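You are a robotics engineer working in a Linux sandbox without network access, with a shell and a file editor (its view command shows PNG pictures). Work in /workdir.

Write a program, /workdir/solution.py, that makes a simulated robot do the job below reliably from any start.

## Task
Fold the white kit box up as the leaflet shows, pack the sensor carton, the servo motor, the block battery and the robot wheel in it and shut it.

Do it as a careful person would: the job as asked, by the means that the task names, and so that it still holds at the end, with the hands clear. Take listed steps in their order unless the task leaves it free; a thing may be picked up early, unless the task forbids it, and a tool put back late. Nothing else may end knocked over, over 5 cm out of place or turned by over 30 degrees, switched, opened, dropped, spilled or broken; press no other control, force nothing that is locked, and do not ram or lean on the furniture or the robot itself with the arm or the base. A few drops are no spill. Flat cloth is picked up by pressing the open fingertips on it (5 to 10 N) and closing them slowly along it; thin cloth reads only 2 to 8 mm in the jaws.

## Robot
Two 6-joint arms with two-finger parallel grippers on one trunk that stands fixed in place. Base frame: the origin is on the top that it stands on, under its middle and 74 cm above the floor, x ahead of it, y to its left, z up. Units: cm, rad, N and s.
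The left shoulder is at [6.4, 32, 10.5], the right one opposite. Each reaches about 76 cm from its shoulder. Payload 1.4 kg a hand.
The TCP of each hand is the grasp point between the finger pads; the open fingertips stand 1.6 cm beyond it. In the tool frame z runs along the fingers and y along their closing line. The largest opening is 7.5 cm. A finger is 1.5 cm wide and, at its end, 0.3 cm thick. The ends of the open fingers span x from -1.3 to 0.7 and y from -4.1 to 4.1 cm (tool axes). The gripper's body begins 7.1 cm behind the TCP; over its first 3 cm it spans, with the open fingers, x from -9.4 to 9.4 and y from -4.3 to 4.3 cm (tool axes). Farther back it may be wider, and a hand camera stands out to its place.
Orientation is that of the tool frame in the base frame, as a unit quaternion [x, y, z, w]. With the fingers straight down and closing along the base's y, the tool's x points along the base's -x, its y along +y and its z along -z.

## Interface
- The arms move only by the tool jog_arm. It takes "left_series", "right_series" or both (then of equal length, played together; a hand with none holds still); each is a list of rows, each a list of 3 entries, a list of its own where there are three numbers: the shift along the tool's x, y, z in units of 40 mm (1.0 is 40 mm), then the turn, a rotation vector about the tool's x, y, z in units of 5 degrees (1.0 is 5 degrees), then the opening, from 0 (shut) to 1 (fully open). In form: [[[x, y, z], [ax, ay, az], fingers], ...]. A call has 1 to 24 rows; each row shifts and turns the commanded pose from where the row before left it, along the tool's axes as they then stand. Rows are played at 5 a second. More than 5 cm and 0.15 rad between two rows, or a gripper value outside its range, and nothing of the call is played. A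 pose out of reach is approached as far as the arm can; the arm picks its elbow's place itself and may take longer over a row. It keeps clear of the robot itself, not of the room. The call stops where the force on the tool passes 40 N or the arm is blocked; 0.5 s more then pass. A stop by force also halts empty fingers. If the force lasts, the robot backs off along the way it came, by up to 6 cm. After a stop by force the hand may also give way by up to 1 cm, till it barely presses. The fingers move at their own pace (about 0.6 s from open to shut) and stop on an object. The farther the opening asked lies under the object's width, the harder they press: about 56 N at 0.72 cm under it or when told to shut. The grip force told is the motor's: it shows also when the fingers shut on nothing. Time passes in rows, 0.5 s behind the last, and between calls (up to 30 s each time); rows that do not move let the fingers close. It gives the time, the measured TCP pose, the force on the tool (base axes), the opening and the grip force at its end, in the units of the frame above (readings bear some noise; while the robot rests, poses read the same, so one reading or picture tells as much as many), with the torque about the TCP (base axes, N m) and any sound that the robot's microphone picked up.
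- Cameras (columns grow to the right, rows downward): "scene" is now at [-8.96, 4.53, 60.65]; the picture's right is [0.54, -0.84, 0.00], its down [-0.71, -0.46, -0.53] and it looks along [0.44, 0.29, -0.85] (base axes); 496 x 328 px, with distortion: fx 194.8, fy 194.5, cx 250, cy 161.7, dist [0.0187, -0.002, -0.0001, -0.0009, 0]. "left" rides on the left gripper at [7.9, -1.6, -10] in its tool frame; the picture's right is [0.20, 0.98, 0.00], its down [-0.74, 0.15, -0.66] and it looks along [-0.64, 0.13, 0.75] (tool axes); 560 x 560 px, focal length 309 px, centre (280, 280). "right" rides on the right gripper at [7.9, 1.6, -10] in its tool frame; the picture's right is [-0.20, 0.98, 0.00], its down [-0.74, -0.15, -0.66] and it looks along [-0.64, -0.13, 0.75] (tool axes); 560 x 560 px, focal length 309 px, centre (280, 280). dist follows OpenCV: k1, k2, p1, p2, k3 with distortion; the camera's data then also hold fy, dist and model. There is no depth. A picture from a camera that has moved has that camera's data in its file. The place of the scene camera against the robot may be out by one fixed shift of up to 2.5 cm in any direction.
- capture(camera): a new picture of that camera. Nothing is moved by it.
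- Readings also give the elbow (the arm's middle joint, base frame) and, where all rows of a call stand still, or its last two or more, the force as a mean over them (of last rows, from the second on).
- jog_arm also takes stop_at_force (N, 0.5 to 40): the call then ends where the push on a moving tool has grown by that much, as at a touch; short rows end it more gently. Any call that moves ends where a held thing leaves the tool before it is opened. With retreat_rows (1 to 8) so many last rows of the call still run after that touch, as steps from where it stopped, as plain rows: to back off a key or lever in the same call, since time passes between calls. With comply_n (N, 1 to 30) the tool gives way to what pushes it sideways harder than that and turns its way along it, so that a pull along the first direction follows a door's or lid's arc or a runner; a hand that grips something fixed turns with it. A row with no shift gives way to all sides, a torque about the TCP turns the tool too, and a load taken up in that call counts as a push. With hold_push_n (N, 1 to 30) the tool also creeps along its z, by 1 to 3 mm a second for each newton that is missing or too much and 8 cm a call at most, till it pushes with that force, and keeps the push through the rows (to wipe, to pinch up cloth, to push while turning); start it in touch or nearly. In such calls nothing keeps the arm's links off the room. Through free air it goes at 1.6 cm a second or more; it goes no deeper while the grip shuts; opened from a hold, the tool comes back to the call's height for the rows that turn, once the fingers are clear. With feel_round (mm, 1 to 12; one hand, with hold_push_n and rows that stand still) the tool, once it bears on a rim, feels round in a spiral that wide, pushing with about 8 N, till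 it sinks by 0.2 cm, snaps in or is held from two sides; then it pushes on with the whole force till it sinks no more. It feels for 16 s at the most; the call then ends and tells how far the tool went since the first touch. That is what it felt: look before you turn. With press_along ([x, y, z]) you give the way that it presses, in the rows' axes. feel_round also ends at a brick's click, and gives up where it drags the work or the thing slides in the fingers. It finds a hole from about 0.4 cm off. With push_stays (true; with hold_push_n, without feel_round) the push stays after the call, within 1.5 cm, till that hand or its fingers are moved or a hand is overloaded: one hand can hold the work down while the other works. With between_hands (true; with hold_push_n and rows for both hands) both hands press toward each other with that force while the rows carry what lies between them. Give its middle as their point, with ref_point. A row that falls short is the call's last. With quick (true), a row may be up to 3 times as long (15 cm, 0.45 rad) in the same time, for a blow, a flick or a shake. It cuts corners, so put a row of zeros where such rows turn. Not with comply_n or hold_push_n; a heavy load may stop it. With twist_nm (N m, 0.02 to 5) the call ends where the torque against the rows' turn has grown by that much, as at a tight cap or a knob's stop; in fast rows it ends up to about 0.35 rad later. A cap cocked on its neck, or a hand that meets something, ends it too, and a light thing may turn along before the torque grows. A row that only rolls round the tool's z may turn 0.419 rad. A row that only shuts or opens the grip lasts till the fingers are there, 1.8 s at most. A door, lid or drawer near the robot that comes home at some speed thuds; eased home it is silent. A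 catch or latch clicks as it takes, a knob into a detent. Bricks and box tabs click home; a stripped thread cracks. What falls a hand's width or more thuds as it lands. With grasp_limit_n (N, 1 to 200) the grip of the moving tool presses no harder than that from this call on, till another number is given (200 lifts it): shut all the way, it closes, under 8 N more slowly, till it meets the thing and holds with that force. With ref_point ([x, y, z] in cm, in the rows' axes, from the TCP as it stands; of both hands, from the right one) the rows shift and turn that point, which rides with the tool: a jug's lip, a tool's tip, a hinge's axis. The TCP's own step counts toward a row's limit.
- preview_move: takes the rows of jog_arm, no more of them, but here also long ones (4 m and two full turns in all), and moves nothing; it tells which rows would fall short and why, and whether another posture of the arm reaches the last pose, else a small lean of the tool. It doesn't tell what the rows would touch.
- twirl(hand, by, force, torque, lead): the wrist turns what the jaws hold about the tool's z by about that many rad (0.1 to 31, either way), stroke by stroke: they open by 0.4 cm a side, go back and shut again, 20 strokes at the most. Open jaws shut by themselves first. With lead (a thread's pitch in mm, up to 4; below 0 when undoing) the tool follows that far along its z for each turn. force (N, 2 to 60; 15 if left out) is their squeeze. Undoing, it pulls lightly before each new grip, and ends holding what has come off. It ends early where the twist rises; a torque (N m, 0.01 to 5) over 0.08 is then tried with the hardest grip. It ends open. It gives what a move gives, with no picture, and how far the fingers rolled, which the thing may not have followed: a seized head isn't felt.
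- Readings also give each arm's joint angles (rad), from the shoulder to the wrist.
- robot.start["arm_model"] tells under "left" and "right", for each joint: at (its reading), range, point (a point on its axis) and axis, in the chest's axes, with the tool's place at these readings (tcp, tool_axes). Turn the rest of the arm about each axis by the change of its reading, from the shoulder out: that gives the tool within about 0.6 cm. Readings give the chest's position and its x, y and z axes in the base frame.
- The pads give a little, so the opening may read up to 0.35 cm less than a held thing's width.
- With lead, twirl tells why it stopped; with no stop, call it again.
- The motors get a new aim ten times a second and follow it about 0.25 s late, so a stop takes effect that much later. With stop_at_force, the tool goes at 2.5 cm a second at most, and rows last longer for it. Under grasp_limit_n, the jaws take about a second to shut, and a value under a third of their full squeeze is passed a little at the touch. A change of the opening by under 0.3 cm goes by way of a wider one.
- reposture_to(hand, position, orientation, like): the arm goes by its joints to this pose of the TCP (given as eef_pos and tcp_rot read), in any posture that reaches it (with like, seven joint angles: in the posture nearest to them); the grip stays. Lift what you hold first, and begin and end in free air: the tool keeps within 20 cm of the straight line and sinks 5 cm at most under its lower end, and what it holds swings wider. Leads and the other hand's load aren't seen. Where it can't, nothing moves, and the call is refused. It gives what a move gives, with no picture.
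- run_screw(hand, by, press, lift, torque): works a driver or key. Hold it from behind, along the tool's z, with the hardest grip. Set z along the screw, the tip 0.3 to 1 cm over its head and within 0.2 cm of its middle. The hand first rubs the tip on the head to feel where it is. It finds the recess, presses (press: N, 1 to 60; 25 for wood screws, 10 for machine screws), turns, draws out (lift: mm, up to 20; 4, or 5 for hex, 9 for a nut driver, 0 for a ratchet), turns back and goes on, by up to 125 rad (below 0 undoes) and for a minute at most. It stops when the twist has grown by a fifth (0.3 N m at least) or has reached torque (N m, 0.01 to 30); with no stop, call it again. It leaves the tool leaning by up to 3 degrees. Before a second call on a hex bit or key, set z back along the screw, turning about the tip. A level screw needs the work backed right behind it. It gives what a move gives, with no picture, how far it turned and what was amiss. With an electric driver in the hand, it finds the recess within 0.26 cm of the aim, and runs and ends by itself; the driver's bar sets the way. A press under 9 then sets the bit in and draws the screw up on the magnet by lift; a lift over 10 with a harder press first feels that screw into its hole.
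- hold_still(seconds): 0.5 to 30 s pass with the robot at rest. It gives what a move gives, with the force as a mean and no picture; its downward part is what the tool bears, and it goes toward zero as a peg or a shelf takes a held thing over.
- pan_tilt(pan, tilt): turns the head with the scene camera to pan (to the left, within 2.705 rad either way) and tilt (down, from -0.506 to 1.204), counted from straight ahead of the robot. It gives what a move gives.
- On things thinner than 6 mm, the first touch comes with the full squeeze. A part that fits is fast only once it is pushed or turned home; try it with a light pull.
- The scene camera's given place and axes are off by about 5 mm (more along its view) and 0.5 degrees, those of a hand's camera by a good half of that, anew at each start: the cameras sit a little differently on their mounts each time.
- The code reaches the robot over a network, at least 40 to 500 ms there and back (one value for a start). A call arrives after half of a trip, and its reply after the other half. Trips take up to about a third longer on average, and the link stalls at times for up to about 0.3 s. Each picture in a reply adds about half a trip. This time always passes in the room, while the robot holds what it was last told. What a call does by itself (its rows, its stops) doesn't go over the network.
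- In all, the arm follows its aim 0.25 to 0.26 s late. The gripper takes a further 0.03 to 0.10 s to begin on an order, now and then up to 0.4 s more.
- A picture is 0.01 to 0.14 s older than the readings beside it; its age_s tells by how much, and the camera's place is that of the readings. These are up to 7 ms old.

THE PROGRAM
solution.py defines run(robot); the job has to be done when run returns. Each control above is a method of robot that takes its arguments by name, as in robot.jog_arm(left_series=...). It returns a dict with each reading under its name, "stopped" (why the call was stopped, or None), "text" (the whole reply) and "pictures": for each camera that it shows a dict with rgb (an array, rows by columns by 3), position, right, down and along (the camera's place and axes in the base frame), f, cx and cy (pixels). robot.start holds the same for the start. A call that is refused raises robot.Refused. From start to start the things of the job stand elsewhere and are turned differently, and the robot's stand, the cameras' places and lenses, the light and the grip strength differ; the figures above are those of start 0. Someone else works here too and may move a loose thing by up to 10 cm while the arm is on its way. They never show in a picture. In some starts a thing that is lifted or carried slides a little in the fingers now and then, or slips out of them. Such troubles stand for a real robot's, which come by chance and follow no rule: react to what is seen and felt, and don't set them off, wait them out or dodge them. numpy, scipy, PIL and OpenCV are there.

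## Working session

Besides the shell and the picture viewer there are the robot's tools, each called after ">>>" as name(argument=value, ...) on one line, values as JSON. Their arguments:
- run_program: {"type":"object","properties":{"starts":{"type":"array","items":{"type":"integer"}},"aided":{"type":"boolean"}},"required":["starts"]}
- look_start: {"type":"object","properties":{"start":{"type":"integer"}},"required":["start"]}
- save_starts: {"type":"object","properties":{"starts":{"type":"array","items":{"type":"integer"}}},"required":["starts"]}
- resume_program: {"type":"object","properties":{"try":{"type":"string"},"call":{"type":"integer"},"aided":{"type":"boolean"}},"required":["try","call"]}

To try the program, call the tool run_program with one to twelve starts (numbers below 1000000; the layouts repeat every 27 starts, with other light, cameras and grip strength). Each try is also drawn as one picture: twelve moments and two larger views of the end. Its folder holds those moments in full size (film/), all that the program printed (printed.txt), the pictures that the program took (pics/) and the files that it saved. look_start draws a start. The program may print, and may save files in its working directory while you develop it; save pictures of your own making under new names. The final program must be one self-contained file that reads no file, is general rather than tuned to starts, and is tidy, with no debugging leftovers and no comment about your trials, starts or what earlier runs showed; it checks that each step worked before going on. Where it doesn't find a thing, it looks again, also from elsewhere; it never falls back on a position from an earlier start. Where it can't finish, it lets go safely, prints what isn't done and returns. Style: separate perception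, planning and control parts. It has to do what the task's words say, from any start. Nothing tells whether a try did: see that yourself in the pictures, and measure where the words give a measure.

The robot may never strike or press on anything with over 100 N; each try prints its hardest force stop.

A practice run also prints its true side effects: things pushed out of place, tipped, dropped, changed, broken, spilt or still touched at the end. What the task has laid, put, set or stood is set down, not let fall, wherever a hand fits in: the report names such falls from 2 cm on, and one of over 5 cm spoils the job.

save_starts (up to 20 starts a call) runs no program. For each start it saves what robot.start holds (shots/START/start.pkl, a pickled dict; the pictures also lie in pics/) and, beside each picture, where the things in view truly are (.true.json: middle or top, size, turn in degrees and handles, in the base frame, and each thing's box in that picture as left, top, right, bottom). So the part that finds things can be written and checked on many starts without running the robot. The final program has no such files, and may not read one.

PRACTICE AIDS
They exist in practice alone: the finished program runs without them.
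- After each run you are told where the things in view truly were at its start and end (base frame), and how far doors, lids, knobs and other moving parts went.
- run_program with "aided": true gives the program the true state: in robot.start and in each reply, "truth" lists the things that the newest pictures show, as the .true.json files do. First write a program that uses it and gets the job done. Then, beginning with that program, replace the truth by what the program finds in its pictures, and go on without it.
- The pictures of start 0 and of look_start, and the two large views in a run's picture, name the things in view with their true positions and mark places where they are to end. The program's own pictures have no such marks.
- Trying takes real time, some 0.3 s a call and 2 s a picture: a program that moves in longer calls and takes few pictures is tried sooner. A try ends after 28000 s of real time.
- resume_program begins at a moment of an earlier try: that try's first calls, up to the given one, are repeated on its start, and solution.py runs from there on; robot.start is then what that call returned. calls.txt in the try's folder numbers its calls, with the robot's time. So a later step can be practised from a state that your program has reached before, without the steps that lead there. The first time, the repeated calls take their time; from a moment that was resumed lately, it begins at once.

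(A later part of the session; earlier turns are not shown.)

```bash
cd /workdir; python3 - <<'E'
import re
s=open('src/c_plan.py').read()
a=s.index('def panel_distance'); b=s.index('    @staticmethod\n    def mutual_clearance')
s=s[:a]+'''def raised_panels(states):
    """The panels that stand off the table in any of these states of the box, each with its placement."""
    found = {}
    for angles in states:
        for name, (R, t) in fold(angles).items():
            corners = PANELS[name].outline @ R[:, :2].T + t
            if corners[:, 2].max() > 0.35:
                found[name, corners.round(1).tobytes()] = PANELS[name], R, t, corners.min(0), corners.max(0)
    return list(found.values())


def card_clearance(centres, radii, panels, enough=3.0):
    """The least room between these panels and each set of balls in the box frame."""
    points, sizes = centres.reshape(-1, 3), np.broadcast_to(radii, centres.shape[:-1]).ravel()
    gaps = np.full(len(points), enough)
    low = np.flatnonzero(points[:, 2] - sizes < max([high[2] for *_, high in panels], default=0) + enough)
    points, sizes = points[low], sizes[low]
    for panel, R, t, lowest, highest in panels:
        near = np.flatnonzero(np.maximum(lowest - points, points - highest).max(1) < sizes + enough)
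        local = (points[near] - t) @ R
        beside = (local[:, :2] @ panel.normals.T - (panel.outline * panel.normals).sum(1)).max(1, initial=0)
        gaps[low[near]] = np.minimum(gaps[low[near]], np.hypot(beside, local[:, 2] - CARD / 2) - CARD / 2 - sizes[near])
    return gaps.reshape(centres.shape[:-1]).min(-1, initial=enough)


def body_clearance(hand, centres, radii):
    """Room toward the mast, the arm's own upper arm and its foot."""
    own = len(radii) - 11
    hand_balls, upper_arm = (centres[..., :own, :], radii[:own]), (centres[..., -4:, :], np.array([4, 4.5, 5.5, 7]))
    foot = np.hypot(np.linalg.norm(centres[..., :own, :2] - shoulder(hand)[:2], axis=-1), np.maximum(centres[..., :own, 2] - 8, 0))
    return np.min([(np.linalg.norm(centres[..., :2], axis=-1) - MAST_RADIUS - radii).min(-1),
                   mutual_clearance(hand_balls, upper_arm), (foot - radii[:own] - 6).min(-1)], 0)


def mutual_clearance(a, b):
    squares = (a[0] ** 2).sum(-1)[..., :, None] + (b[0] ** 2).sum(-1)[..., None, :] - 2 * a[0] @ np.swapaxes(b[0], -1, -2)
    return (np.sqrt(np.maximum(squares, 0)) - a[1][:, None] - b[1]).min((-1, -2))


class Room:
    """What the arms have to keep clear of."""

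    def __init__(self, estimate):
        self.estimate, self.solids, self.walls, self.table = estimate, {}, np.zeros((0, 3)), None

    def on_table(self, points, margin):
        return np.ones(len(points), bool) if self.table is None else self.table(points, margin)

    def fixed_clearance(self, centres, radii):
        """Room toward the table, the walls and the things that stand about."""
        gaps = [centres[..., 2] - CARD] + [centres[..., :2] @ wall[:2] + wall[2] for wall in self.walls]
        return (np.min(gaps + [solid.distance(centres) for solid in self.solids.values()], 0) - radii).min(-1)

    def box_clearance(self, centres, radii, panels):
        return card_clearance((centres - self.estimate.origin) @ self.estimate.heading, radii, panels)

'''+s[s.index('    def clearance(self'):]
s=s.replace('''        return np.min([self.fixed_clearance(hand, *balls), self.box_clearance(*balls, self.estimate.angles),
                       self.mutual_clearance(balls, other) - 0.5], 0)''','''        return np.min([self.fixed_clearance(*balls), body_clearance(hand, *balls) + 1, self.box_clearance(*balls, panels),
                       mutual_clearance(balls, other) - 0.5], 0)''').replace('def clearance(self, hand, q, opening, other):','def clearance(self, hand, q, opening, other, panels):')
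s=s.replace("        ends = self.clearance(hand, np.array([start, goal]), opening, other)","        clearance = functools.partial(self.clearance, hand, opening=opening, other=other, panels=raised_panels([self.estimate.angles]))\n        ends = clearance(np.array([start, goal]))")
s=s.replace("self.clearance(hand, q, opening, other)","clearance(q)").replace('MAST_RADIUS = 3.7','MAST_RADIUS = 4.2')
s=s.replace('''        beyond = points @ self.faces[:, :3].T + self.faces[:, 3]
        return np.maximum(beyond.max(-1), 0.8 * np.linalg.norm(np.maximum(beyond, 0), axis=-1) - 1e3 * (beyond.max(-1) < 0))''','''        return functools.reduce(np.maximum, (points @ face[:3] + face[3] for face in self.faces))''')
open('src/c_plan.py','w').write(s)

s=open('src/a_geometry.py').read()
s=s.replace('''def from_rotvec(w):
    return Rotation.from_rotvec(w).as_matrix()''','''def from_rotvec(w):
    return cv2.Rodrigues(np.array(w, float))[0]''')
open('src/a_geometry.py','w').write(s)

open('src/c_zplanner.py','w').write('''

HOLD_FORCE = 14


class Planner:
    """Chooses the hand and the way to do a fold, and where the other hand holds the box down meanwhile."""

    ENOUGH, LEAST = 1.5, 0.3
    HOLD_SPOTS = {'bottom': itertools.product((-4, 0, 4), (-5, 0, 5)),
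                  'front wall': itertools.product((9,), (-4, 0, 4)),
                  'back wall': itertools.product((-9,), (-4, 0, 4)),
                  'lid': itertools.product((-13.5, -17.5, -21), (-4.5, 0, 4.5))}
    HOLD_SPOTS = {name: np.array([(u, v, CARD) for u, v in spots]) for name, spots in HOLD_SPOTS.items()}
    HOLD_LEANS = [0 * X] + [size * level(way) for size in (15, 30, 42) for way in range(0, 360, 30)]

    def __init__(self, estimate, room):
        self.estimate, self.room = estimate, room
        self.hold_axes = np.array([hanging(level(yaw), lean) for lean in self.HOLD_LEANS for yaw in range(0, 360, 45)])

    def reach(self, hand, tcp, axes, force):
        """For tool poses in the box frame: the joints' angles, their aims under the load, and their margin."""
        heading = self.estimate.heading
        q, margin = inverse(hand, self.estimate.origin + tcp @ heading.T, heading @ axes)
        points, joint_axes, p, _ = arm_chain(hand, q)
        torques = np.stack([(np.cross(a, p - c) * (force @ heading.T)).sum(-1) for c, a in zip(points, joint_axes)], -1)
        aim = q + torques / 100 / JOINT_STIFFNESS
        return np.stack([q, aim]), 10 * np.minimum(margin, np.minimum(aim - JOINT_MIN, JOINT_MAX - aim).min(-1))

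    def space(self, hand, q, opening, panels, skip):
        """The room that the arm has at these angles and aims, and the balls that it then fills."""
        centres, radii = arm_balls(hand, q, opening)
        return np.min([self.room.fixed_clearance(centres[0, :, BLADE_BALLS:], radii[BLADE_BALLS:]),
                       body_clearance(hand, centres, radii).min(0),
                       self.room.box_clearance(centres[0, :, skip:], radii[skip:], panels)], 0), centres, radii

    def ways(self, paths, still, hands=HANDS):
        """The ways in which a hand can follow one of these paths, best first: worth, hand, option, balls."""
        stops, ends = [stop for *_, path in paths for stop in path], np.cumsum([len(path) for *_, path in paths])
        tcp, axes, opening, force = (np.array([getattr(stop, key) for stop in stops]) for key in ('tcp', 'axes', 'opening', 'force'))
        panels, found = raised_panels([still]), []
        for hand in hands:
            q, margin = self.reach(hand, tcp, axes, force)
            for (cost, option, _), a, b in zip(paths, np.r_[0, ends], ends):
                if margin[a:b].min() > self.LEAST:
                    gaps, centres, radii = self.space(hand, q[:, a:b], opening[a:b], panels, BLADE_BALLS)
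                    safety = min(margin[a:b].min(), gaps.min(), self.ENOUGH)
                    if safety > self.LEAST:
                        found.append((safety - cost, hand, option, (np.vstack(centres[:, ::2]), radii)))
        return sorted(found, key=lambda way: -way[0])

    def holds(self, hand, names, states, near):
        """All ways for a hand to press on these flat panels, best first: worth, places, axes and balls."""
        spots = np.vstack([self.HOLD_SPOTS[name] for name in names])
        spots = spots[self.room.on_table(self.estimate.origin + spots @ self.estimate.heading.T, 1.5)]
        places, axes = np.repeat(spots, len(self.hold_axes), 0), np.tile(self.hold_axes, (len(spots), 1, 1))
        q, margin = self.reach(hand, places - axes @ fingertip(0, 0), axes, -HOLD_FORCE * Z)
        ok = margin > self.LEAST
        places, axes = places[ok], axes[ok]
        gaps, centres, radii = self.space(hand, q[:, ok], 0.0, raised_panels(states), 0)
        safety = np.min([margin[ok], gaps, centres[0, :, TIP_BALLS:BLADE_BALLS, 2].min(1) - 0.7], 0)
        worth = np.minimum(safety, self.ENOUGH) - 0.8 * (1 + axes[:, 2, 2]) - 0.03 * np.linalg.norm(places - near, axis=1)
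        order = [i for i in np.argsort(-worth) if safety[i] > self.LEAST]
        return worth[order], places[order], axes[order], (np.concatenate(centres[:, order, BLADE_BALLS:-4], 1), np.tile(radii[BLADE_BALLS:-4], 2))

    def with_holder(self, ways, names, states, near):
        """The best of these ways together with a place for the other hand."""
        best, holds = (-np.inf, None), {}
        for worth, hand, option, (centres, radii) in ways:
            if OTHER[hand] not in holds:
                holds[OTHER[hand]] = self.holds(OTHER[hand], names, states, near)
            value, places, axes, (held, sizes) = holds[OTHER[hand]]
            swept = centres[:, BLADE_BALLS:-4].reshape(-1, 3), np.tile(radii[BLADE_BALLS:-4], len(centres))
            hopeful = np.flatnonzero(worth + value > best[0] + 0.05)
            thick, heavy = swept[1] > 3, sizes > 3
            coarse = mutual_clearance((held[hopeful][:, heavy], sizes[heavy]), (swept[0][thick][::3], swept[1][thick][::3]))
            for chunk in np.array_split(hopeful[coarse > 1.3], max(1, (coarse > 1.3).sum() // 30)):
                if not len(chunk) or worth + value[chunk[0]] < best[0] + 0.05:
                    break
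                gap = mutual_clearance((held[chunk], sizes), swept) - 1.3
                total = np.where(gap > 0, worth + value[chunk] + np.minimum(gap / 1.5 - self.ENOUGH, 0), -np.inf)
                i = chunk[total.argmax()]
                if total.max() > best[0]:
                    best = total.max(), (hand, option, Stop(places[i], axes[i], 0.0, force=-HOLD_FORCE * Z))
        return best

    def choose(self, task, hands=HANDS):
        """The worth of the best way to do a task, and that way: hand, option and the other hand's hold."""
        ways = self.ways(task.paths, task.still, hands)
        if task.hold_on:
            return self.with_holder(ways, task.hold_on, task.states, task.near)
        return (ways[0][0], (*ways[0][1:3], None)) if ways else (-np.inf, None)
''')

s=open('src/c_shapes.py').read()
s=s[:s.index('class Pinch:')].replace("def push_on(name, angles, rim, inward, bite, axes, force=0.0, gap=0.0, opening=0.0, finger=0):","def push_on(name, angles, rim, inward, bite, axes, force=0.0, gap=0.0, opening=0.0, finger=0):").replace("CREASE = 0.012  # N cm that a crease resists with, for each cm of its length and each degree of bending","CREASE = 0.1  # N cm that a crease resists with for each degree of bending")+'''class Task:
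    """One piece of folding: the options for the working hand, each with a cost, and the path of each."""

    hold_on, options = (), ()

    def __init__(self, angles):
        self.angles = self.still = dict(angles)
        self.states, self.near = [self.angles], np.zeros(3)

    def legs(self, *option):
        raise NotImplementedError

    @functools.cached_property
    def paths(self):
        return [(cost, option, [stop for leg in self.legs(*option) for stop in leg[:-1:3] + leg[-1:]]) for cost, option in self.options]


# Panels with a free edge: a place on the crease, the way out from it, and how far the edge lies.
LEAVES = {'inner wall': ((11.7, 0), X, 4.7), 'flap': ((-23.63, 0), -X, 3.85)}
LEAVES.update({('side', s): ((0, 8.15 * s), s * Y, 4.69) for s in (1, -1)})
LEAVES.update({('wing', s): ((-18.9, 7.72 * s), s * Y, 3.82) for s in (1, -1)})


class EdgeLift(Task):
    """One finger pins the card short of a crease while the other lifts the edge beyond it by friction."""

    options = [(abs(sway) / 30, (finger, sway)) for finger in (1, -1) for sway in (0, -10, 10, -20, 20)]

    def __init__(self, angles, name, end=35):
        super().__init__(angles)
        crease, self.out, self.length = LEAVES[name]
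        self.inset, self.start, self.end = 2.25, angles[name], end
        self.anchor = np.array([*crease, CARD]) - self.inset * self.out

    def edge(self, angle):
        a = np.radians(angle)
        return np.array([self.inset + self.length * np.cos(a), self.length * np.sin(a)]) + CARD / 2 * np.array([np.sin(a), -1 - np.cos(a)])

    def legs(self, finger, sway):
        def stop(tilt, opening, press=0.0, share=0.0, asked=None):
            axes = turn(self.out, np.radians(sway)) @ frame(self.out * np.sin(tilt) - Z * np.cos(tilt), self.out * finger)
            between_tips = finger * opening * share * Y
            return Stop(self.anchor + axes @ between_tips, axes, opening if asked is None else asked,
                        fingertip(-finger, opening) + between_tips, -press * Z)

        flat = np.arctan2(-CARD, self.edge(self.start)[0])
        bite = self.edge(self.start) @ [-np.sin(flat), np.cos(flat)]
        edges = [self.edge(angle) for angle in np.linspace(self.start, self.end, 6)]
        tilts = [np.arctan2(e[1], e[0]) - np.arcsin(bite / np.linalg.norm(e)) for e in edges]
        spans = [e @ [np.cos(tilt), np.sin(tilt)] for e, tilt in zip(edges, tilts)]
        wide, tight = min(spans[0] + 0.55, FULL_OPENING), spans[-1] - 1.2
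        ready, seated, free = stop(flat, wide), flat - 0.012, stop(tilts[-1], min(spans[0] + 1, FULL_OPENING))
        return [[ready.shifted(6 * Z), ready.shifted(0.6 * Z)],
                through([ready.shifted(0.6 * Z), ready, stop(seated, wide, 20, 0.25)]),
                [stop(seated, wide - 1, 20, 0.25, asked) for asked in (wide - 0.9, tight)],
                [stop(tilt, span, 20, 0, tight) for tilt, span in zip(tilts[1:], spans[1:])],
                [stop(tilts[-1], spans[-1] + more, press) for more, press in ((0.4, 18), (0.7, 14), (0.9, 9), (0.9, 4))] +
                [free.shifted(0.3 * Z), free.shifted(4 * Z)]]


class Overbend(Task):
    """Takes a panel that is off the table far past upright, so that it springs back to about upright."""

    def __init__(self, angles, name, end, hold_on):
        super().__init__(angles)
        self.name, self.end, self.hold_on = name, end, hold_on
        crease, self.out, self.length = LEAVES[name]
        self.near, self.rim = np.array([*crease, 0]), crease + self.length * self.out[:2]
        self.states = [{**angles, name: angle} for angle in np.linspace(angles[name], end, 5)]
        self.options = [(abs(out - 25) / 40 + abs(across) / 80 + (blades % 180 > 0) / 10, (blades, out, across))
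                        for blades in range(0, 181, 45) for out in (5, 15, 28) for across in (-30, -15, 0, 15, 30)]

    def legs(self, blades, out, across):
        beside = np.cross(self.out, Z)
        axes = hanging(turn(Z, np.radians(blades)) @ beside, out * self.out + across * beside)

        def at(angle, **how):
            return push_on(self.name, {**self.angles, self.name: angle}, self.rim, -self.out, 1.2, axes, **how)

        start, lever = self.angles[self.name], self.length - 1.2
        arc = [at(a, force=2 + CREASE * a / lever) for a in np.linspace(start, self.end, int((self.end - start) / 9) + 2)]
        back = [at(a, force=2 * CREASE * (a - 85) / lever) for a in np.linspace(self.end, 85, 6)[1:]]
        ready, clear = at(start, gap=0.9), at(70, gap=0.8)
        return [[from_above(ready, 7), ready], arc, back + [clear, from_above(clear, 7)]]


class EarFold(Task):
    """One fingertip sweeps an ear round; the other finger comes up outside the side, and they press the two together.

    The tip pushes low, so that the side does not tilt inward and dig the ear into the card below it.
    """

    hold_on = ('bottom', 'front wall', 'back wall')
    options = [(abs(along) / 50 + abs(out - 20) / 25, (blades, along, out))
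               for blades in (1, -1) for along in (-30, -20, -10, 0, 10, 20, 30) for out in (12, 20)]

    def __init__(self, angles, name):
        super().__init__(angles)
        self.name, self.ahead, self.side = name, 1 if name[0] == 'front ear' else -1, name[1]
        self.states = [{**angles, name: angle} for angle in np.linspace(angles[name], 170, 6)]
        self.near = np.array([3 * self.ahead, 3 * self.side, 0])

    def legs(self, blades, along, out):
        ahead, s = self.ahead, self.side
        outside = HALF_WIDTH + 0.3 + WALL * np.cos(np.radians(min(self.angles['side', s], 90)))

        def at(angle, **how):
            axes = hanging(blades * ahead * X, along * ahead * X + np.interp(angle, (30, 90), (out, 0)) * s * Y)
            finger = -int(np.sign(axes[1, 1] * s))
            opening = np.interp(angle, (70, 100), (6.5, 0)) + np.interp(angle, (70, 100), (0, 1)) * (outside - 7.9 + 4.5 * np.sin(np.radians(angle)))
            return push_on(self.name, {**self.angles, self.name: angle}, (ahead * 10.8, s * 12.35), -s * Y, 3.45, axes,
                           opening=opening, finger=finger, **how)

        start, last = self.angles[self.name], at(160)
        arc = [at(a, force=CREASE * a / 10) for a in np.linspace(start, 160, int((160 - start) / 9) + 2)]
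        ready, clear = at(start, gap=1.0), at(65, gap=0.5)
        shut = Stop([last.place[0], s * (HALF_WIDTH - 0.1), last.place[2]], last.axes, 0.0)
        return [[from_above(ready, 7), ready], arc, [shut.but(opening=1.2), shut],
                [shut.but(opening=1.5)] + [at(a) for a in np.linspace(155, 85, 6)] + [clear, from_above(clear, 7)]]


class FrontRoll(Task):
    """Rolls front wall, wall top and inner wall up over the ears; the second finger comes to back the front wall."""

    hold_on = ('bottom',)
    ROLL = np.array([(0, 0), (30, 15), (60, 32), (82, 46), (90, 55), (90, 88)])
    options = [(abs(v) / 8 + abs(across) / 60 + abs(out - 25) / 30, (blades, v, out, across))
               for blades in (1, -1) for v in (-2, 0, 2) for out in (15, 25) for across in (-30, -15, 0, 15, 30)]

    def __init__(self, angles):
        super().__init__(angles)
        self.start = sum(angles[name] for name in ('front wall', 'wall top', 'inner wall'))
        self.states, self.near = [self.rolled(total) for total in np.linspace(self.start, 266, 8)], np.array([-4, 0, 0])

    def rolled(self, total):
        wall, rest = (np.interp(total, self.ROLL @ [1, 2], column) for column in self.ROLL.T)
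        return {**self.angles, 'front wall': wall, 'wall top': rest, 'inner wall': rest}

    def legs(self, blades, v, out, across):
        def at(total, angles, **how):
            lean = np.interp(total, (205, 266), (out, 1))
            axes = hanging(blades * Y, lean * X + across * Y)
            finger = -int(np.sign(axes[0, 1]))
            inner = push_on('inner wall', angles, (16.4, v), -X, 1.3, axes, finger=finger).place[0]
            backing = (HALF_LENGTH + CARD - inner) / np.cos(np.radians(lean))
            opening = np.interp(total, (95, 140, 185), (0, 6, 0)) + np.interp(total, (140, 185), (0, backing))
            return push_on('inner wall', angles, (16.4, v), -X, 1.3, axes, opening=opening, finger=finger, **how)

        ready = at(self.start, self.angles, gap=0.9)
        totals = np.r_[np.arange(self.start, 190, 7), np.linspace(192, 266, 10)]
        arc = [at(total, self.rolled(total), force=np.interp(total, (0, 180, 230), (1.5, 2.5, 0))) for total in totals]
        shut = Stop([HALF_LENGTH - 0.36, arc[-1].place[1], arc[-1].place[2]], arc[-1].axes, 0.0)
        free = shut.but(opening=3.0)
        return [[from_above(ready, 7), ready], arc, [shut, shut], [free, free, from_above(free, 7)]]
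'''
open('src/c_shapes.py','w').write(s)

s=open('src/e_job.py').read()
s=s[:s.index('    def begin(self')]+'''    def begin(self, task):
        """Picks a hand and an option for a task, sets the other hand, and brings the first one to the card."""
        worth, choice = self.planner.choose(task)
        if choice is None:
            raise Failed('the hands do not reach it')
        hand, option, hold = choice
        self.choice = worth, hand, option
        if hold is None:
            self.let_go(hand)
            self.park(OTHER[hand])
        else:
            self.hold(OTHER[hand], hold)
        approach, *legs = task.legs(*option)
        self.fly(hand, approach[0])
        self.look(hand)
        self.glide(hand, approach)
        self.arms.settle(hand)
        self.note('ready', hand)
        return hand, legs

    def end(self, hand, leave, expected):
        self.follow(hand, leave, 200)
        self.estimate.box_may_have_moved(0.3, 0.01)
        for name, (angle, spread) in expected.items():
            self.estimate.expect(name, angle, spread)
        self.look(hand)
        self.note('left', hand)

    # --- folding ---

    def lift_edge(self, name):
        hand, (down, touch, lift, leave) = self.begin(EdgeLift(self.angles, name))
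        self.follow(hand, down)
        self.follow(hand, touch, 18)
        self.follow(hand, lift, 12)
        self.note('lifted', hand)
        self.end(hand, leave, {name: (12, 8)})

    def overbend(self, name, end, hold_on, seconds):
        hand, (arc, leave) = self.begin(Overbend(self.angles, name, end, hold_on))
        self.follow(hand, arc)
        self.note('bent', hand)
        if seconds:
            self.arms.wait(seconds)
            self.note('held', hand)
        self.end(hand, leave, {name: (0.58 * end, 12)})

    def fold_ear(self, name):
        hand, (arc, shut, leave) = self.begin(EarFold(self.angles, name))
        self.follow(hand, arc)
        self.note('bent', hand)
        self.follow(hand, shut, 15)
        self.note('shut', hand)
        self.end(hand, leave, {name: (88, 12), ('side', name[1]): (self.angles['side', name[1]], 6)})

    def roll_front(self):
        hand, (arc, shut, leave) = self.begin(FrontRoll(self.angles))
        self.follow(hand, arc)
        self.note('bent', hand)
        self.follow(hand, shut, 25)
        self.note('shut', hand)
        self.end(hand, leave, {name: (90, 3) for name in ('front wall', 'wall top', 'inner wall')})
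'''
open('src/e_job.py','w').write(s)

s=open('dev/harness.py').read()
s=s.replace("self.room.clearance(hand, q, 7.5, self.balls(OTHER[hand])) > 3","self.room.clearance(hand, q, 7.5, self.balls(OTHER[hand]), []) > 2.9")
s=s[:s.index('def why(')]+'''def why(d, task, top=3):
    out = []; P = d.planner; panels = raised_panels([task.still])
    for cost, option, stops in task.paths:
        tcp, axes, opening, force = (np.array([getattr(s, k) for s in stops]) for k in ('tcp', 'axes', 'opening', 'force'))
        for hand in HANDS:
            q, m = P.reach(hand, tcp, axes, force); c, r = arm_balls(hand, q, opening); k = BLADE_BALLS
            g = [m, d.room.fixed_clearance(c[0, :, k:], r[k:]), body_clearance(hand, c, r).min(0), d.room.box_clearance(c[0, :, k:], r[k:], panels)]
            out.append((round(min(x.min() for x in g), 1), hand, option, [(round(float(x.min()), 1), int(x.argmin())) for x in g], len(stops), q[0, m.argmin()]))
    for o in sorted(out, key=lambda o: -o[0])[:top]: print(*o)
'''
s=s.replace("    def tip(self, hand","""    STEP = 0
    def follow(self, hand, stops, grip_limit=None):
        if not self.STEP or len(stops) < 14 or grip_limit: return Job.follow(self, hand, stops, grip_limit)
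        for i in range(0, len(stops), self.STEP): Job.follow(self, hand, stops[i:i + self.STEP]); self.note('step', hand)
    def tip(self, hand""")
s=s.replace("        if RESUME: pass\n","        self.room.walls = np.array([[0, -1, 45.]])\n        if RESUME: pass\n")
open('dev/harness.py','w').write(s)

s=open('mim/sim.py').read()
s=s.replace('stiffness="{kc*L}"','stiffness="{kc*max(L,Lmin)}"').replace("mu_c=.4,kc=.0134,keep=.5,","mu_c=.6,kc=.0134,keep=.52,Lmin=10,")
s=s.replace("    def hold_still(s,seconds): s.step(int(seconds*50)); return s.read()","    def hold_still(s,seconds):\n        s.step(25); s.hi=np.maximum(s.hi,s.d.qpos[s.ha]*(1+.15*min(1,seconds/15))); s.step(10); return s.read()")
open('mim/sim.py','w').write(s)
E
cat > exp/p4.py <<'E'
SIM=dict(box=(25.6,-11.7,101),angles={'right side':70,'left side':84})
def main(d):
    d.overbend(('side',1),145,('bottom',),15); d.mark('sides')
    for k in ('front ear','back ear'):
        for s in (-1,1):
            t=time.process_time(); w=d.planner.choose(EarFold(d.angles,(k,s)))[0]; print(k,s,w,time.process_time()-t)
            if w<-9: why(d,EarFold(d.angles,(k,s))); continue
            d.fold_ear((k,s)); d.mark(SHORT[k,s])
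    d.lift_edge('inner wall'); d.mark('IW'); d.STEP=3; d.SHOW=('step','shut'); d.VIEW=(90,5,(6,0,5),30); d.roll_front(); d.mark('front')
E
time python3 mim/go.py exp/p4.py
```

```text
--- {} None
ready   t10 [2.7 l 0 28 0] hold [0. 0.] lean 15 S+=70 S-=84
bent    t13 [-0.2  5.3  3.2] F[ -1.  -8. -12.] w-0.12 S+=135 fe+=-8 be+=-6
held    t14 [-0.2  5.3  3.2] F[ -1.  -8. -12.] w-0.12 
left    t16 [-0.5 10.2  7.5] F[-0.  1.  1.] w-0.12 S+=81 fe+=-4 be+=-3
front ear -1 2.5558701775467023 0.7464401089999999
ready   t33 [2.6 r 1 0 20] hold [-9.  4.] lean 15 
bent    t37 [ 5.6 -7.8  1.6] F[-3. -2. -3.] w2.59 WT=2 S-=81 fe-=125
shut    t38 [ 5.6 -8.   1.6] F[-3.  0. -3.] w0.93 S-=90 fe-=157
left    t41 [10.1 -7.6  6.8] F[-0.  0.  1.] w6.50 FW=-3 S-=84 fe-=90
front ear 1 2.616087599988906 0.9640729659999998
ready   t58 [2.6 l 1 0 20] hold [ 9. -4.] lean 30 FW=-0
bent    t62 [5.8 9.2 1.7] F[-6. -2. -4.] w2.82 S+=98 fe+=6 box [-0.6 -1.1 -0. ] [0. 0. 5.]
shut    t63 [5.5 8.  1.7] F[-5. -2. -3.] w-0.10 S+=92 box [-0.8 -1.3 -0. ] [0. 0. 6.]
left    t66 [11.7  8.3  7.2] F[-1.  0.  0.] w6.50 S+=81 fe+=14
back ear -1 -inf 0.4684096999999987
-3.8 right (-1, -30, 12) [(0.9, 14), (0.9, 1), (-3.8, 3), (-1.5, 2)] 15 [0.31 0.01 2.21 1.45 1.47 0.  ]
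-4.0 right (-1, -30, 20) [(1.0, 14), (-1.7, 1), (-4.0, 3), (-1.1, 2)] 15 [ 0.28  0.01  2.22  1.44  1.44 -0.05]
-5.5 right (-1, -20, 12) [(1.5, 14), (2.1, 1), (-5.5, 3), (-0.6, 2)] 15 [ 0.32 -0.16  2.26  1.39  1.47  0.02]
back ear 1 -inf 0.5349457609999995
-0.7 left (-1, 10, 12) [(3.0, 3), (4.2, 3), (-0.7, 1), (1.5, 11)] 16 [1.49 0.29 1.94 0.73 1.78 1.76]
-0.8 left (1, -30, 12) [(2.8, 10), (2.6, 2), (-0.8, 3), (0.3, 2)] 16 [ 1.1   0.56  1.51  1.18  1.06 -1.78]
-0.8 left (-1, -10, 12) [(4.1, 3), (3.0, 1), (-0.8, 1), (0.4, 2)] 16 [1.34 0.26 1.99 0.67 1.41 1.65]
ready   t76 [1.2 r -1 10] FW=-3
lifted  t80 [12.8  0.1  1.5] F[  1.  -1. -17.] w5.52 [10.26  0.19  0.47] [15.41  0.02  2.44] g6 FW=-0 WT=10 IW=22 box [-0.4  0.  -0. ] [ 0.  0. -0.]
left    t82 [13.8 -0.2  6.2] F[-1. -0.  0.] w7.50 FW=-3 WT=5 IW=12
ready   t93 [2.2 l -1 2 25 30] hold [-4.  0.] lean 15 FW=1 WT=-4 IW=4
step    t94 [14.3  3.2  1.7] F[-0.  0.  0.] w-0.12 WT=2 IW=12
step    t95 [12.9  3.   4.2] F[-0.  0.  0.] w-0.12 
step    t96 [11.   2.3  6.2] F[0. 1. 0.] w-0.12 
step    t98 [9.2 1.4 7.4] F[0. 0. 0.] w-0.12 
step    t99 [8.5 1.1 7.1] F[-0. -0. -1.] w2.26 
step    t100 [8.3 1.  6. ] F[-0. -0. -1.] w5.06 
step    t101 [6.9 1.  5.2] F[ 0. -0. -1.] w4.79 
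step    t102 [5.9 1.1 4.1] F[-0. -0. -1.] w4.03 
step    t104 [5.7 1.  3.3] F[-0. -1. -1.] w4.03 
step    t105 [5.5 0.8 2.9] F[ 0. -0. -1.] w3.69 
step    t106 [5.7 1.  2.4] F[ 0. -0. -0.] w2.61 
step    t107 [6.2 1.7 1.9] F[ 0. -0.  0.] w1.34 
bent    t107 [6.2 1.7 1.9] F[ 0. -0.  0.] w1.34 
shut    t108 [6.2 1.8 1.8] F[ 0. -0.  0.] w-0.12 
left    t110 [6.3 1.6 7.7] F[0. 1. 0.] w3.00 
real	0m44.084s
user	0m40.791s
sys	0m0.546s
```

```bash
cd /workdir; python3 - <<'E'
s=open('src/c_shapes.py').read()
s=s.replace('''def from_above(stop, height):''','''def tip_on(name, angles, spot, axes, force=0.0, gap=0.0, opening=0.0, finger=0):
    """A fingertip on the outside of a panel, at this spot (as the blank lies flat)."""
    R, t = placement(name, angles)
    return Stop(R @ [*spot, -gap] + t, axes, opening, flank(axes, R[:, 2], opening, finger)[0], force * R[:, 2])


def pinch_on(name, angles, spot, axes, opening=0.0):
    """The fingertips on both faces of a panel, at this spot (as the blank lies flat)."""
    R, t = placement(name, angles)
    return Stop(R @ [*spot, CARD / 2] + t, axes, opening)


def from_above(stop, height):''')
s=s.replace('''    hold_on = ('bottom', 'front wall', 'back wall')
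    options = [(abs(along) / 50 + abs(out - 20) / 25, (blades, along, out))
               for blades in (1, -1) for along in (-30, -20, -10, 0, 10, 20, 30) for out in (12, 20)]
''','''    hold_on = ('bottom',)
    options = [(abs(along - 5) / 50 + abs(out - 20) / 25 + abs(yaw) / 60, (along, out, yaw))
               for along in (-8, 0, 10, 20, 30) for out in (14, 20) for yaw in (-30, 0, 30)]
''').replace("def legs(self, blades, along, out):","def legs(self, along, out, yaw):")
s=s.replace('''            axes = hanging(blades * ahead * X, along * ahead * X + np.interp(angle, (30, 90), (out, 0)) * s * Y)''','''            blades = level(np.interp(angle, (90, 150), (yaw, 0))) * [ahead, s, 0]
            axes = hanging(blades, along * ahead * X + np.interp(angle, (30, 90), (out, 0)) * s * Y)''')
s=s.replace('''            return push_on(self.name, {**self.angles, self.name: angle}, (ahead * 10.8, s * 12.35), -s * Y, 3.45, axes,
                           opening=opening, finger=finger, **how)''','''            return tip_on(self.name, {**self.angles, self.name: angle}, (ahead * 10.8, s * 8.85), axes, opening=opening, finger=finger, **how)''')
s+='''

class LidLift(Task):
    """Takes the standing flap or a wing between the fingers and lifts the lid by it, so that it stays off the table."""

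    hold_on = ('bottom',)
    SPOTS = {'flap': (-25, 0), ('wing', 1): (-19.5, 9.1), ('wing', -1): (-19.5, -9.1)}
    options = [(abs(lean + 15 * (name != 'flap')) / 50 + 0.2 * (name != 'flap'), (name, blades, lean))
               for name in SPOTS for blades in (1, -1) for lean in (-30, -15, 0, 15, 30)]

    def __init__(self, angles):
        super().__init__(angles)
        self.states = [{**angles, 'back wall': angles['back wall'] + 0.6 * more, 'lid': angles['lid'] + 0.4 * more} for more in range(0, 33, 4)]

    def legs(self, name, blades, lean):
        along = Y if name == 'flap' else X
        stops = [pinch_on(name, {**angles, name: 90}, self.SPOTS[name], placement('lid', angles)[0] @ hanging(blades * along, lean * along))
                 for angles in self.states]
        ready, free = stops[0].but(opening=3.5), stops[-1].but(opening=2.0)
        return [[ready.backed(6), ready], stops[:1] * 2, stops, [stops[5], stops[4].but(opening=2.0), stops[3].but(opening=3.0), free.backed(4)]]


class LidSwing(Task):
    """A fingertip under the lid's far edge swings back wall and lid up and over."""

    SWING = np.array([(0, 0), (30, 20), (62, 38), (90, 55), (90, 90)])
    options = [(abs(v) / 10 + abs(across) / 60 + abs(out - 25) / 40 + (blades % 180 > 0) / 5, (blades, v, out, across))
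               for blades in range(0, 181, 45) for v in (-4, 0, 4) for out in (10, 28) for across in (-35, -18, 0, 18, 35)]

    def __init__(self, angles, end, hold_on):
        super().__init__(angles)
        self.start, self.end, self.hold_on, self.near = angles['back wall'] + angles['lid'], end, hold_on, np.array([4, 0, 0])
        self.states = [self.swung(total) for total in np.linspace(self.start, end, 8)]

    def swung(self, total):
        wall = np.interp(total, self.SWING.sum(1), self.SWING[:, 0])
        wall += (self.angles['back wall'] - np.interp(self.start, self.SWING.sum(1), self.SWING[:, 0])) * max(0, 1 - (total - self.start) / 50)
        return {**self.angles, 'back wall': wall, 'lid': total - wall}

    def legs(self, blades, v, out, across):
        axes = hanging(turn(Z, np.radians(blades)) @ Y, -out * X + across * Y)

        def at(total, **how):
            return push_on('lid', self.swung(total), (-23.63, v), X, 1.8, axes, **how)

        arc = [at(total, force=1) for total in np.linspace(self.start, self.end, int((self.end - self.start) / 5) + 2)]
        rest = max(0.45 * self.end, self.start)
        ready, clear = at(self.start, gap=1.2), at(rest, gap=1.5)
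        return [[from_above(ready, 7), ready], arc, [at(total) for total in np.linspace(self.end, rest, 10)[1:]] + [clear, from_above(clear, 0)]]
'''
open('src/c_shapes.py','w').write(s)
s=open('src/e_job.py').read()
s+='''
    def lift_lid(self):
        hand, (grip, lift, leave) = self.begin(LidLift(self.angles))
        self.follow(hand, grip, 15)
        self.follow(hand, lift)
        self.note('bent', hand)
        self.end(hand, leave, {'back wall': (7, 5), 'lid': (4, 5)})

    def raise_back(self):
        hand, (arc, leave) = self.begin(LidSwing(self.angles, 145, ('bottom',)))
        self.follow(hand, arc)
        self.note('bent', hand)
        self.end(hand, leave, {'back wall': (45, 10), 'lid': (28, 10)})
'''
open('src/e_job.py','w').write(s)
E
cat > tools/map.py <<'E'
import os; os.environ["OMP_NUM_THREADS"]=os.environ["OPENBLAS_NUM_THREADS"]="1"
exec(open('/workdir/tools/src.py').read())
def tasks(phase):
    A={k:0. for k in HINGES}; out={}
    for s in (1,-1): out['lS%+d'%s]=EdgeLift(A,('side',s)); out['S%+d'%s]=Overbend({**A,('side',1):11,('side',-1):11},('side',s),145,('bottom',))
    if phase=='sides': return out
    out={}; A.update({('side',1):84,('side',-1):84})
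    for k in ('front ear','back ear'):
        for s in (1,-1): out[SHORT[k,s]]=EarFold(A,(k,s)); A[k,s]=90
    out['lIW']=EdgeLift(A,'inner wall'); A['inner wall']=11; out['roll']=FrontRoll(A)
    if phase=='front': return out
    out={}; A.update({k:90 for k in ('front wall','wall top','inner wall',('side',1),('side',-1))})
    for n in (('wing',1),('wing',-1),'flap'):
        out['l'+SHORT[n]]=EdgeLift(A,n); A[n]=11; out[SHORT[n]]=Overbend(A,n,175,('lid','back wall') if n!='flap' else ('lid',)); A[n]=95
    out['lLID']=LidLift(A); A.update({'back wall':7,'lid':4}); out['BW']=LidSwing(A,145,('bottom',))
    return out
if __name__=='__main__':
    phase=sys.argv[1]; T=tasks(phase); E=Estimate(); P=Planner(E,Room(E)); res={}; u0={'lid':-12,'front':0,'sides':0}[phase]; print(list(T))
    for yaw in range(-150,181,30):
        for x in (17,23,29):
            row=''
            for y in (0,8,16):
                c=np.array([x,y])-u0*level(yaw)[:2]; E.x[36:]=[*c,np.radians(yaw)]; w=[P.choose(t)[0]-1.5*bool(t.hold_on) for t in T.values()]; res[x,y,yaw]=w
                row+=''.join('.' if v<-9 else str(int(np.clip((v+1.5)*3.2,0,9))) for v in w)+' '
            print('%4d'%yaw if x==17 else '|',row,end='')
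        print(flush=True)
    pickle.dump(res,open(f'/tmp/map_{phase}.pkl','wb'))
E
(timeout 570 python3 tools/map.py front > /tmp/mf.txt 2>&1 &  timeout 570 python3 tools/map.py lid > /tmp/ml.txt 2>&1; wait); cat /tmp/mf.txt /tmp/ml.txt
```

```text
['fe+', 'fe-', 'be+', 'be-', 'lIW', 'roll']
-150 ..64.. ..62.. ..2... | ..654. ..545. ..055. | .55565 .71665 ...555 
-120 ..6.6. ..5..5 ..6.6. | ...365 .....6 ..2.66 | ...667 ...666 .0.666 
 -90 ....65 1...65 2.7.63 | ....67 ....66 0.6.66 | ....67 ..4.67 ..3.66 
 -60 6...67 6...63 6...6. | .4..67 4...66 4...64 | .7..67 .6..66 ....64 
 -30 66..64 63..66 43..60 | 67..66 75..66 64..60 | 67.465 67.165 66.263 
   0 66..64 77..64 .3..63 | 772264 67..64 64..62 | 77..5. 77.56. 73.66. 
  30 66..64 26..65 .1...4 | 76..66 76..66 60..65 | 764.65 726.65 7...64 
  60 .5..67 .5...6 .6...1 | 4...67 ....67 .3...6 | 7...67 7...66 6.0.66 
  90 ....65 ...0.. .6.1.. | ....67 .....4 .6.0.4 | ....67 .5..67 .3...7 
 120 ...56. ...6.. ...5.. | ..3.65 ...44. ...4.. | ..6.67 ..5.65 .....3 
 150 ..46.. ..35.. ..34.. | ..564. ..455. ..45.. | 5.5565 1.656. 2.55.. 
 180 ..55.. ..47.. ..3... | 4455.. ..55.. ..45.. | ..556. 5.556. 6.355. 
['lW+', 'W+', 'lW-', 'W-', 'lFL', 'FL', 'lLID', 'BW']
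-150 9897878. 9895877. 9852677. | 8888878. 9897879. 9797879. | 8778878. 9798879. 9798869. 
-120 9796887. 976.877. 96...78. | 9797887. 9691888. 96..878. | 8688888. 9697878. 9596879. 
 -90 97.4877. 96.5.37. 87...07. | 9795885. 9772877. 96...77. | 9696887. 9697887. 9664887. 
 -60 98..85.. 67...... .5...... | 979.877. 97805... 77....7. | 9796886. 9797877. 9736877. 
 -30 97....7. 36....2. .071..5. | 9875557. 87735.4. 3687..7. | 9898877. 9897854. 8798.... 
   0 3737.... 3..2.66. ..32.5.. | 9898..7. 9698527. .198..3. | 9898847. 9798867. 7798753. 
  30 ..97..7. 4.67.... ..86.... | 7598557. 96988.6. ..9885.. | 9898877. 9798876. 9498873. 
  60 ..9885.. ..98.35. ..9780.. | 9.97877. 5397870. 5.97870. | 9797886. 979788.. 969788.. 
  90 .497877. ..97883. ..97883. | 9596885. 9596885. 9496883. | 9796887. 978688.. 9795881. 
 120 9697887. 7597885. 9397882. | 9797887. 9797886. 9797884. | 8886888. 9886887. 9896885. 
 150 9798878. 9898878. 9898877. | 8888878. 9898879. 9897878. | 7887878. 8897878. 9897878. 
 180 9898864. 9897867. 9887865. | 8888868. 9898869. 9898869. | 8888758. 8898858. 9898859. 
```

```bash
cd /workdir; python3 - <<'E'
s=open('src/c_shapes.py').read()
a=s.index('class EarFold'); b=s.index('class FrontRoll')
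s=s[:a]+'''class EarFold(Task):
    """A fingertip sweeps an ear round till it lies on the side. It pushes low, so that the side hardly tilts."""

    hold_on, hold_force = ('bottom',), 11
    options = [(abs(along - 5) / 50 + abs(out - 22) / 25 + (abs(first) + abs(last)) / 150, (along, out, first, last))
               for along in (-8, 5, 18, 32) for out in (16, 22) for first in (0, 45) for last in (0, -45)]

    def __init__(self, angles, name, end=170):
        super().__init__(angles)
        self.name, self.end, self.mirror = name, end, np.array([1 if name[0] == 'front ear' else -1, name[1], 0])
        self.states = [{**angles, name: angle} for angle in np.linspace(angles[name], end, 6)]
        self.near = 2 * self.mirror

    def legs(self, along, out, first, last):
        def at(angle, **how):
            blades = level(np.interp(angle, (30, 80, 100, 150), (first, 0, 0, last)))
            lean = along * X + np.interp(angle, (35, 100, 150), (out, 0, -8)) * Y
            return tip_on(self.name, {**self.angles, self.name: angle}, (10.8, 8.85) * self.mirror[:2],
                          hanging(blades * self.mirror, lean * self.mirror), **how)

        start = self.angles[self.name]
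        arc = [at(a, force=CREASE * a / 6) for a in np.linspace(start, self.end, int((self.end - start) / 9) + 2)]
        ready, clear = at(start, gap=1.0), at(70, gap=0.5)
        return [[from_above(ready, 7), ready], arc, [at(a) for a in np.linspace(self.end - 10, 85, 7)] + [clear, from_above(clear, 7)]]


'''+s[b:]
s=s.replace("    hold_on, options = (), ()\n","    hold_on, hold_force, options = (), 14, ()\n")
open('src/c_shapes.py','w').write(s)
s=open('src/c_zplanner.py').read()
s=s.replace("HOLD_FORCE = 14\n\n\n","").replace("def holds(self, hand, names, states, near):","def holds(self, hand, task):").replace("for name in names]","for name in task.hold_on]").replace("raised_panels(states)","raised_panels(task.states)").replace("places - near","places - task.near").replace("HOLD_FORCE","task.hold_force")
s=s.replace("def with_holder(self, ways, names, states, near):","def with_holder(self, ways, task):").replace("self.holds(OTHER[hand], names, states, near)","self.holds(OTHER[hand], task)").replace("self.with_holder(ways, task.hold_on, task.states, task.near)","self.with_holder(ways, task)")
open('src/c_zplanner.py','w').write(s)
s=open('src/e_job.py').read()
s=s.replace("hand, (arc, shut, leave) = self.begin(EarFold","hand, (arc, leave) = self.begin(EarFold").replace("""        self.follow(hand, shut, 15)
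        self.note('shut', hand)
""","")
open('src/e_job.py','w').write(s)
E
cat > /tmp/a.py <<'E'
exec(open('tools/map.py').read().split("if __name__")[0])
class D: pass
d=D(); E=Estimate(); d.room=Room(E); P=d.planner=Planner(E,d.room)
T={**tasks('front'),**tasks('lid')}
for yaw in range(-150,181,30):
    row='%4d '%yaw
    for x in (17,23,29):
        for y in (0,8):
            E.x[36:]=[x,y,np.radians(yaw)]
            for k in ('fe+','fe-','be+','be-'):
                t=T[k]; ways=P.ways(t.paths,t.still); row+='.' if not ways else 'o' if P.with_holder(ways,t)[1] is None else '#'
            row+=' '
        row+='| '
    print(row)
for pose in ((23,0,90),(29,0,90)):
  E.x[36:]=[*pose[:2],np.radians(pose[2])]
  for k in ('fe+','fe-'): print(k,pose); why(d,T[k],2)
for pose in ((23,12,90),(23,-12,-90),(20,10,120)):
  E.x[36:]=[*pose[:2],np.radians(pose[2])]; print(pose,len(P.ways(T['BW'].paths,T['BW'].still)),[len(P.holds(h,T['BW'])[0]) for h in HANDS]); why(d,T['BW'],2)
E
time python3 /tmp/a.py
```

```text
-150 ..## ..## | ..## .### | .#o# .#.# | 
-120 ..#. ..#. | ...# ...# | .o.# .o.# | 
 -90 .... o... | .... .... | .o.o .o.. | 
 -60 #... #... | .#.. ##.. | .#.o .#.o | 
 -30 ##.. ##.. | ##.. ##.. | ##.# ##.# | 
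   0 ##.. ##.. | ##oo ##.. | #### ##.# | 
  30 ##.. ##.. | ##.. ###. | ###. #.#. | 
  60 .#.. .#.. | #... #... | #.o. #.o. | 
  90 .... ...o | .... .... | o.o. ..o. | 
 120 ...# ...# | ..#. ..## | o.#. o.#. | 
 150 ..## ..## | ..## ..## | #.#o #.#o | 
 180 ..## ..## | #### ..## | #### #.o# | 
fe+ (23, 0, 90)
-0.1 right (-8, 16, 0, 0) [(3.8, 13), (5.6, 1), (-0.1, 0), (1.7, 3)] 14 [ 1.32  0.55  1.26  1.16  1.66 -0.25]
-0.1 right (-8, 16, 0, -45) [(3.8, 13), (5.6, 1), (-0.1, 0), (1.7, 3)] 14 [ 1.32  0.55  1.26  1.16  1.66 -0.25]
fe- (23, 0, 90)
-2.0 left (32, 16, 0, 0) [(-2.0, 8), (0.2, 1), (10.0, 6), (-0.7, 9)] 14 [0.59 0.05 2.48 0.17 1.2  2.25]
-2.0 left (32, 16, 45, 0) [(-2.0, 8), (-0.2, 1), (10.0, 6), (-0.7, 9)] 14 [0.59 0.05 2.48 0.17 1.2  2.25]
fe+ (29, 0, 90)
1.7 right (-8, 16, 0, 0) [(3.4, 13), (5.6, 1), (3.7, 1), (1.7, 3)] 14 [ 1.19  0.63  1.14  1.2   1.64 -0.39]
1.7 right (-8, 16, 0, -45) [(3.4, 13), (5.6, 1), (3.7, 1), (1.7, 3)] 14 [ 1.19  0.63  1.14  1.2   1.64 -0.39]
fe- (29, 0, 90)
-0.9 left (32, 16, 0, 0) [(-0.9, 9), (0.2, 1), (15.0, 6), (-0.7, 9)] 14 [0.48 0.25 2.22 0.26 1.15 2.14]
-0.9 left (32, 16, 45, 0) [(-0.9, 9), (-0.2, 1), (15.0, 6), (-0.7, 9)] 14 [0.48 0.25 2.22 0.26 1.15 2.14]
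(23, 12, 90) 26 [0, 0]
2.2 right (135, -4, 28, 18) [(2.6, 11), (3.3, 1), (7.1, 1), (2.2, 2)] 17 [1.02 0.26 1.72 0.58 1.58 1.8 ]
2.0 right (135, -4, 28, 0) [(2.9, 11), (2.0, 1), (12.1, 1), (2.2, 2)] 17 [0.93 0.4  1.51 0.83 1.29 1.77]
(23, -12, -90) 26 [0, 0]
2.2 left (45, 4, 28, -18) [(2.6, 11), (3.3, 1), (7.1, 1), (2.2, 2)] 17 [1.02 0.26 1.72 0.58 1.58 1.8 ]
2.0 left (45, 0, 28, 0) [(2.1, 11), (2.0, 1), (8.7, 1), (2.2, 2)] 17 [1.01 0.31 1.64 0.77 1.32 1.85]
(20, 10, 120) 23 [0, 0]
2.2 right (135, -4, 28, 18) [(5.9, 16), (3.3, 1), (12.0, 11), (2.2, 2)] 17 [0.51 0.2  1.67 0.94 1.09 0.86]
2.2 right (135, 0, 28, 18) [(6.1, 16), (3.3, 1), (8.0, 11), (2.2, 2)] 17 [0.51 0.05 1.84 0.92 1.09 0.86]
real	1m39.215s
user	1m31.367s
sys	0m5.101s
```

```bash
cd /workdir; python3 - <<'E'
s=open('src/c_shapes.py').read()
a=s.index('class EarFold'); b=s.index('class FrontRoll')
s=s[:a]+'''class EarFold(Task):
    """A fingertip sweeps an ear round. It pushes low and leans off the card, so that the side hardly tilts."""

    def __init__(self, angles, name, end=170):
        super().__init__(angles)
        self.name, self.end, self.mirror = name, end, np.array([1 if name[0] == 'front ear' else -1, name[1], 0])
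        self.states = [{**angles, name: angle} for angle in np.linspace(angles[name], end, 6)]
        self.hold_on, self.near = ('bottom', 'back wall' if self.mirror[0] > 0 else 'front wall'), 3 * self.mirror
        turns = (0, 20, 45, 70, 95) if end < 130 else (0, -20, -45, -70) if angles[name] > 40 else (0, 15, -15)
        self.options = [(np.linalg.norm(lean) / 50 + abs(blades) / 200, (blades, lean))
                        for blades in turns for lean in leans((-10, 5, 20), (-15, 0, 15), X)]

    def legs(self, blades, lean):
        def at(angle, **how):
            angles, toward, leaning = {**self.angles, self.name: angle}, level(blades) * self.mirror, lean * self.mirror
            outside = -placement(self.name, angles)[0][:, 2]
            overhang = np.degrees(np.arctan(flank(hanging(toward, leaning), -outside, 0, 0)[1] @ outside))
            leaning = leaning + max(0, overhang + np.interp(angle, (50, 90, 140), (6, -6, 2))) * unit(outside * [1, 1, 0])
            return tip_on(self.name, angles, (10.8, 8.85) * self.mirror[:2], hanging(toward, leaning), **how)

        start, rest = self.angles[self.name], max(self.end / 2, self.angles[self.name])
        arc = [at(a, force=CREASE * a / 6) for a in np.linspace(start, self.end, int((self.end - start) / 9) + 2)]
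        ready, clear = at(start, gap=1.0), at(rest - 10, gap=0.6)
        return [[from_above(ready, 7), ready], arc, [at(a) for a in np.linspace(self.end - 10, rest, 7)] + [clear, from_above(clear, 7)]]


'''+s[b:]
s=s.replace("return push_on('lid', self.swung(total), (-23.63, v), X, 1.8, axes, **how)","return push_on('lid', self.swung(total), (-23.63, v), X, np.interp(total, (65, 110), (1.8, 5)), axes, **how)")
s=s.replace("(0, 0), (30, 20), (62, 38), (90, 55), (90, 90)","(0, 0), (30, 20), (62, 33), (90, 42), (90, 90)")
open('src/c_shapes.py','w').write(s)
s=open('src/e_job.py').read()
s=s.replace("LidSwing(self.angles, 145,","LidSwing(self.angles, 120,").replace("{'back wall': (45, 10), 'lid': (28, 10)}","{'back wall': (42, 10), 'lid': (20, 10)}")
s=s.replace("""    def fold_ear(self, name):
        hand, (arc, leave) = self.begin(EarFold(self.angles, name))""","""    def fold_ear(self, name, end=170):
        hand, (arc, leave) = self.begin(EarFold(self.angles, name, end))""").replace("{name: (88, 12),","{name: (0.52 * end, 12),")
open('src/e_job.py','w').write(s)
s=open('tools/map.py').read().replace("LidSwing(A,145","LidSwing(A,120"); open('tools/map.py','w').write(s)
E
cat > /tmp/a.py <<'E'
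exec(open('tools/map.py').read().split("if __name__")[0])
E=Estimate(); P=Planner(E,Room(E)); A={k:0. for k in HINGES}; A.update({('side',1):84,('side',-1):84}); T=[]
for k in ('front ear','back ear'):
    for s in (1,-1): n=(k,s); T.append((EarFold(A,n),EarFold(A,n,120),EarFold({**A,n:60},n))); A[n]=90
BW=tasks('lid')['BW']; ok=lambda t:P.choose(t)[1] is not None
for yaw in range(-150,181,30)[int(sys.argv[1])::2]:
    row='%4d '%yaw
    for x in (18,23,28):
        for y in (0,9,18):
            E.x[36:]=[x,y,np.radians(yaw)]
            for a,b,c in T: row+='#' if ok(a) else '.fs2'[ok(b)+2*ok(c)]
            row+='B ' if ok(BW) else '- '
        row+='| '
    print(row,flush=True)
E
time (python3 /tmp/a.py 0 >/tmp/0 & python3 /tmp/a.py 1 > /tmp/1; wait); sort -n /tmp/0 /tmp/1
```

```text
-150 s.##- .f##- s.##- | 2.##- s###- s.##- | 2###- 2#s#- ss##- | 
-120 2.#s- 2.#s- 2.#.- | 2ss#- 2ss#- #2##- | fss#- 2#s#- 2#s#- | 
 -90 f2f2- #s#.- #s#.- | f2f2- 2s#s- #s#s- | #s#s- f2#s- 22#s- | 
 -60 #s2.- ##f.- ##f.- | s#2s- ##f.- ###.- | s#fs- s#f2- ###.- | 
 -30 ##s.- ##..- ##..- | ##2.- ##f.- ##f.- | ##2#- ##2#- ##f#- | 
   0 ##..- ##s.- ##..- | ####- ##s2- ##.#- | ####- ##s#- ##.#- | 
  30 ##.s- ##f.- ##.s- | ##.2- ###s- ##.s- | ###2- #s#2- ##ss- | 
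  60 s#.2- s#.2- .#.2- | #ss2- #ss2- ##22- | #ssf- #s#2- #s#2- | 
  90 2f2f- .#s#- .#s#- | 2f2f- s#sf- s#s#- | 2#2#- s#2f- s#2f- | 
 120 .2s#- .f##- .f##- | s2#s- .f##- .###- | sf#s- 2f#s- .###- | 
 150 .s##- ..##- ..##- | .2##- .f##- .f##- | #2##- #2##- #f##- | 
 180 ..##- .s##- ..##- | ####- 2s##- #.##- | ####- #s##- #.##- | 
real	3m35.374s
user	5m34.404s
sys	0m8.778s
```

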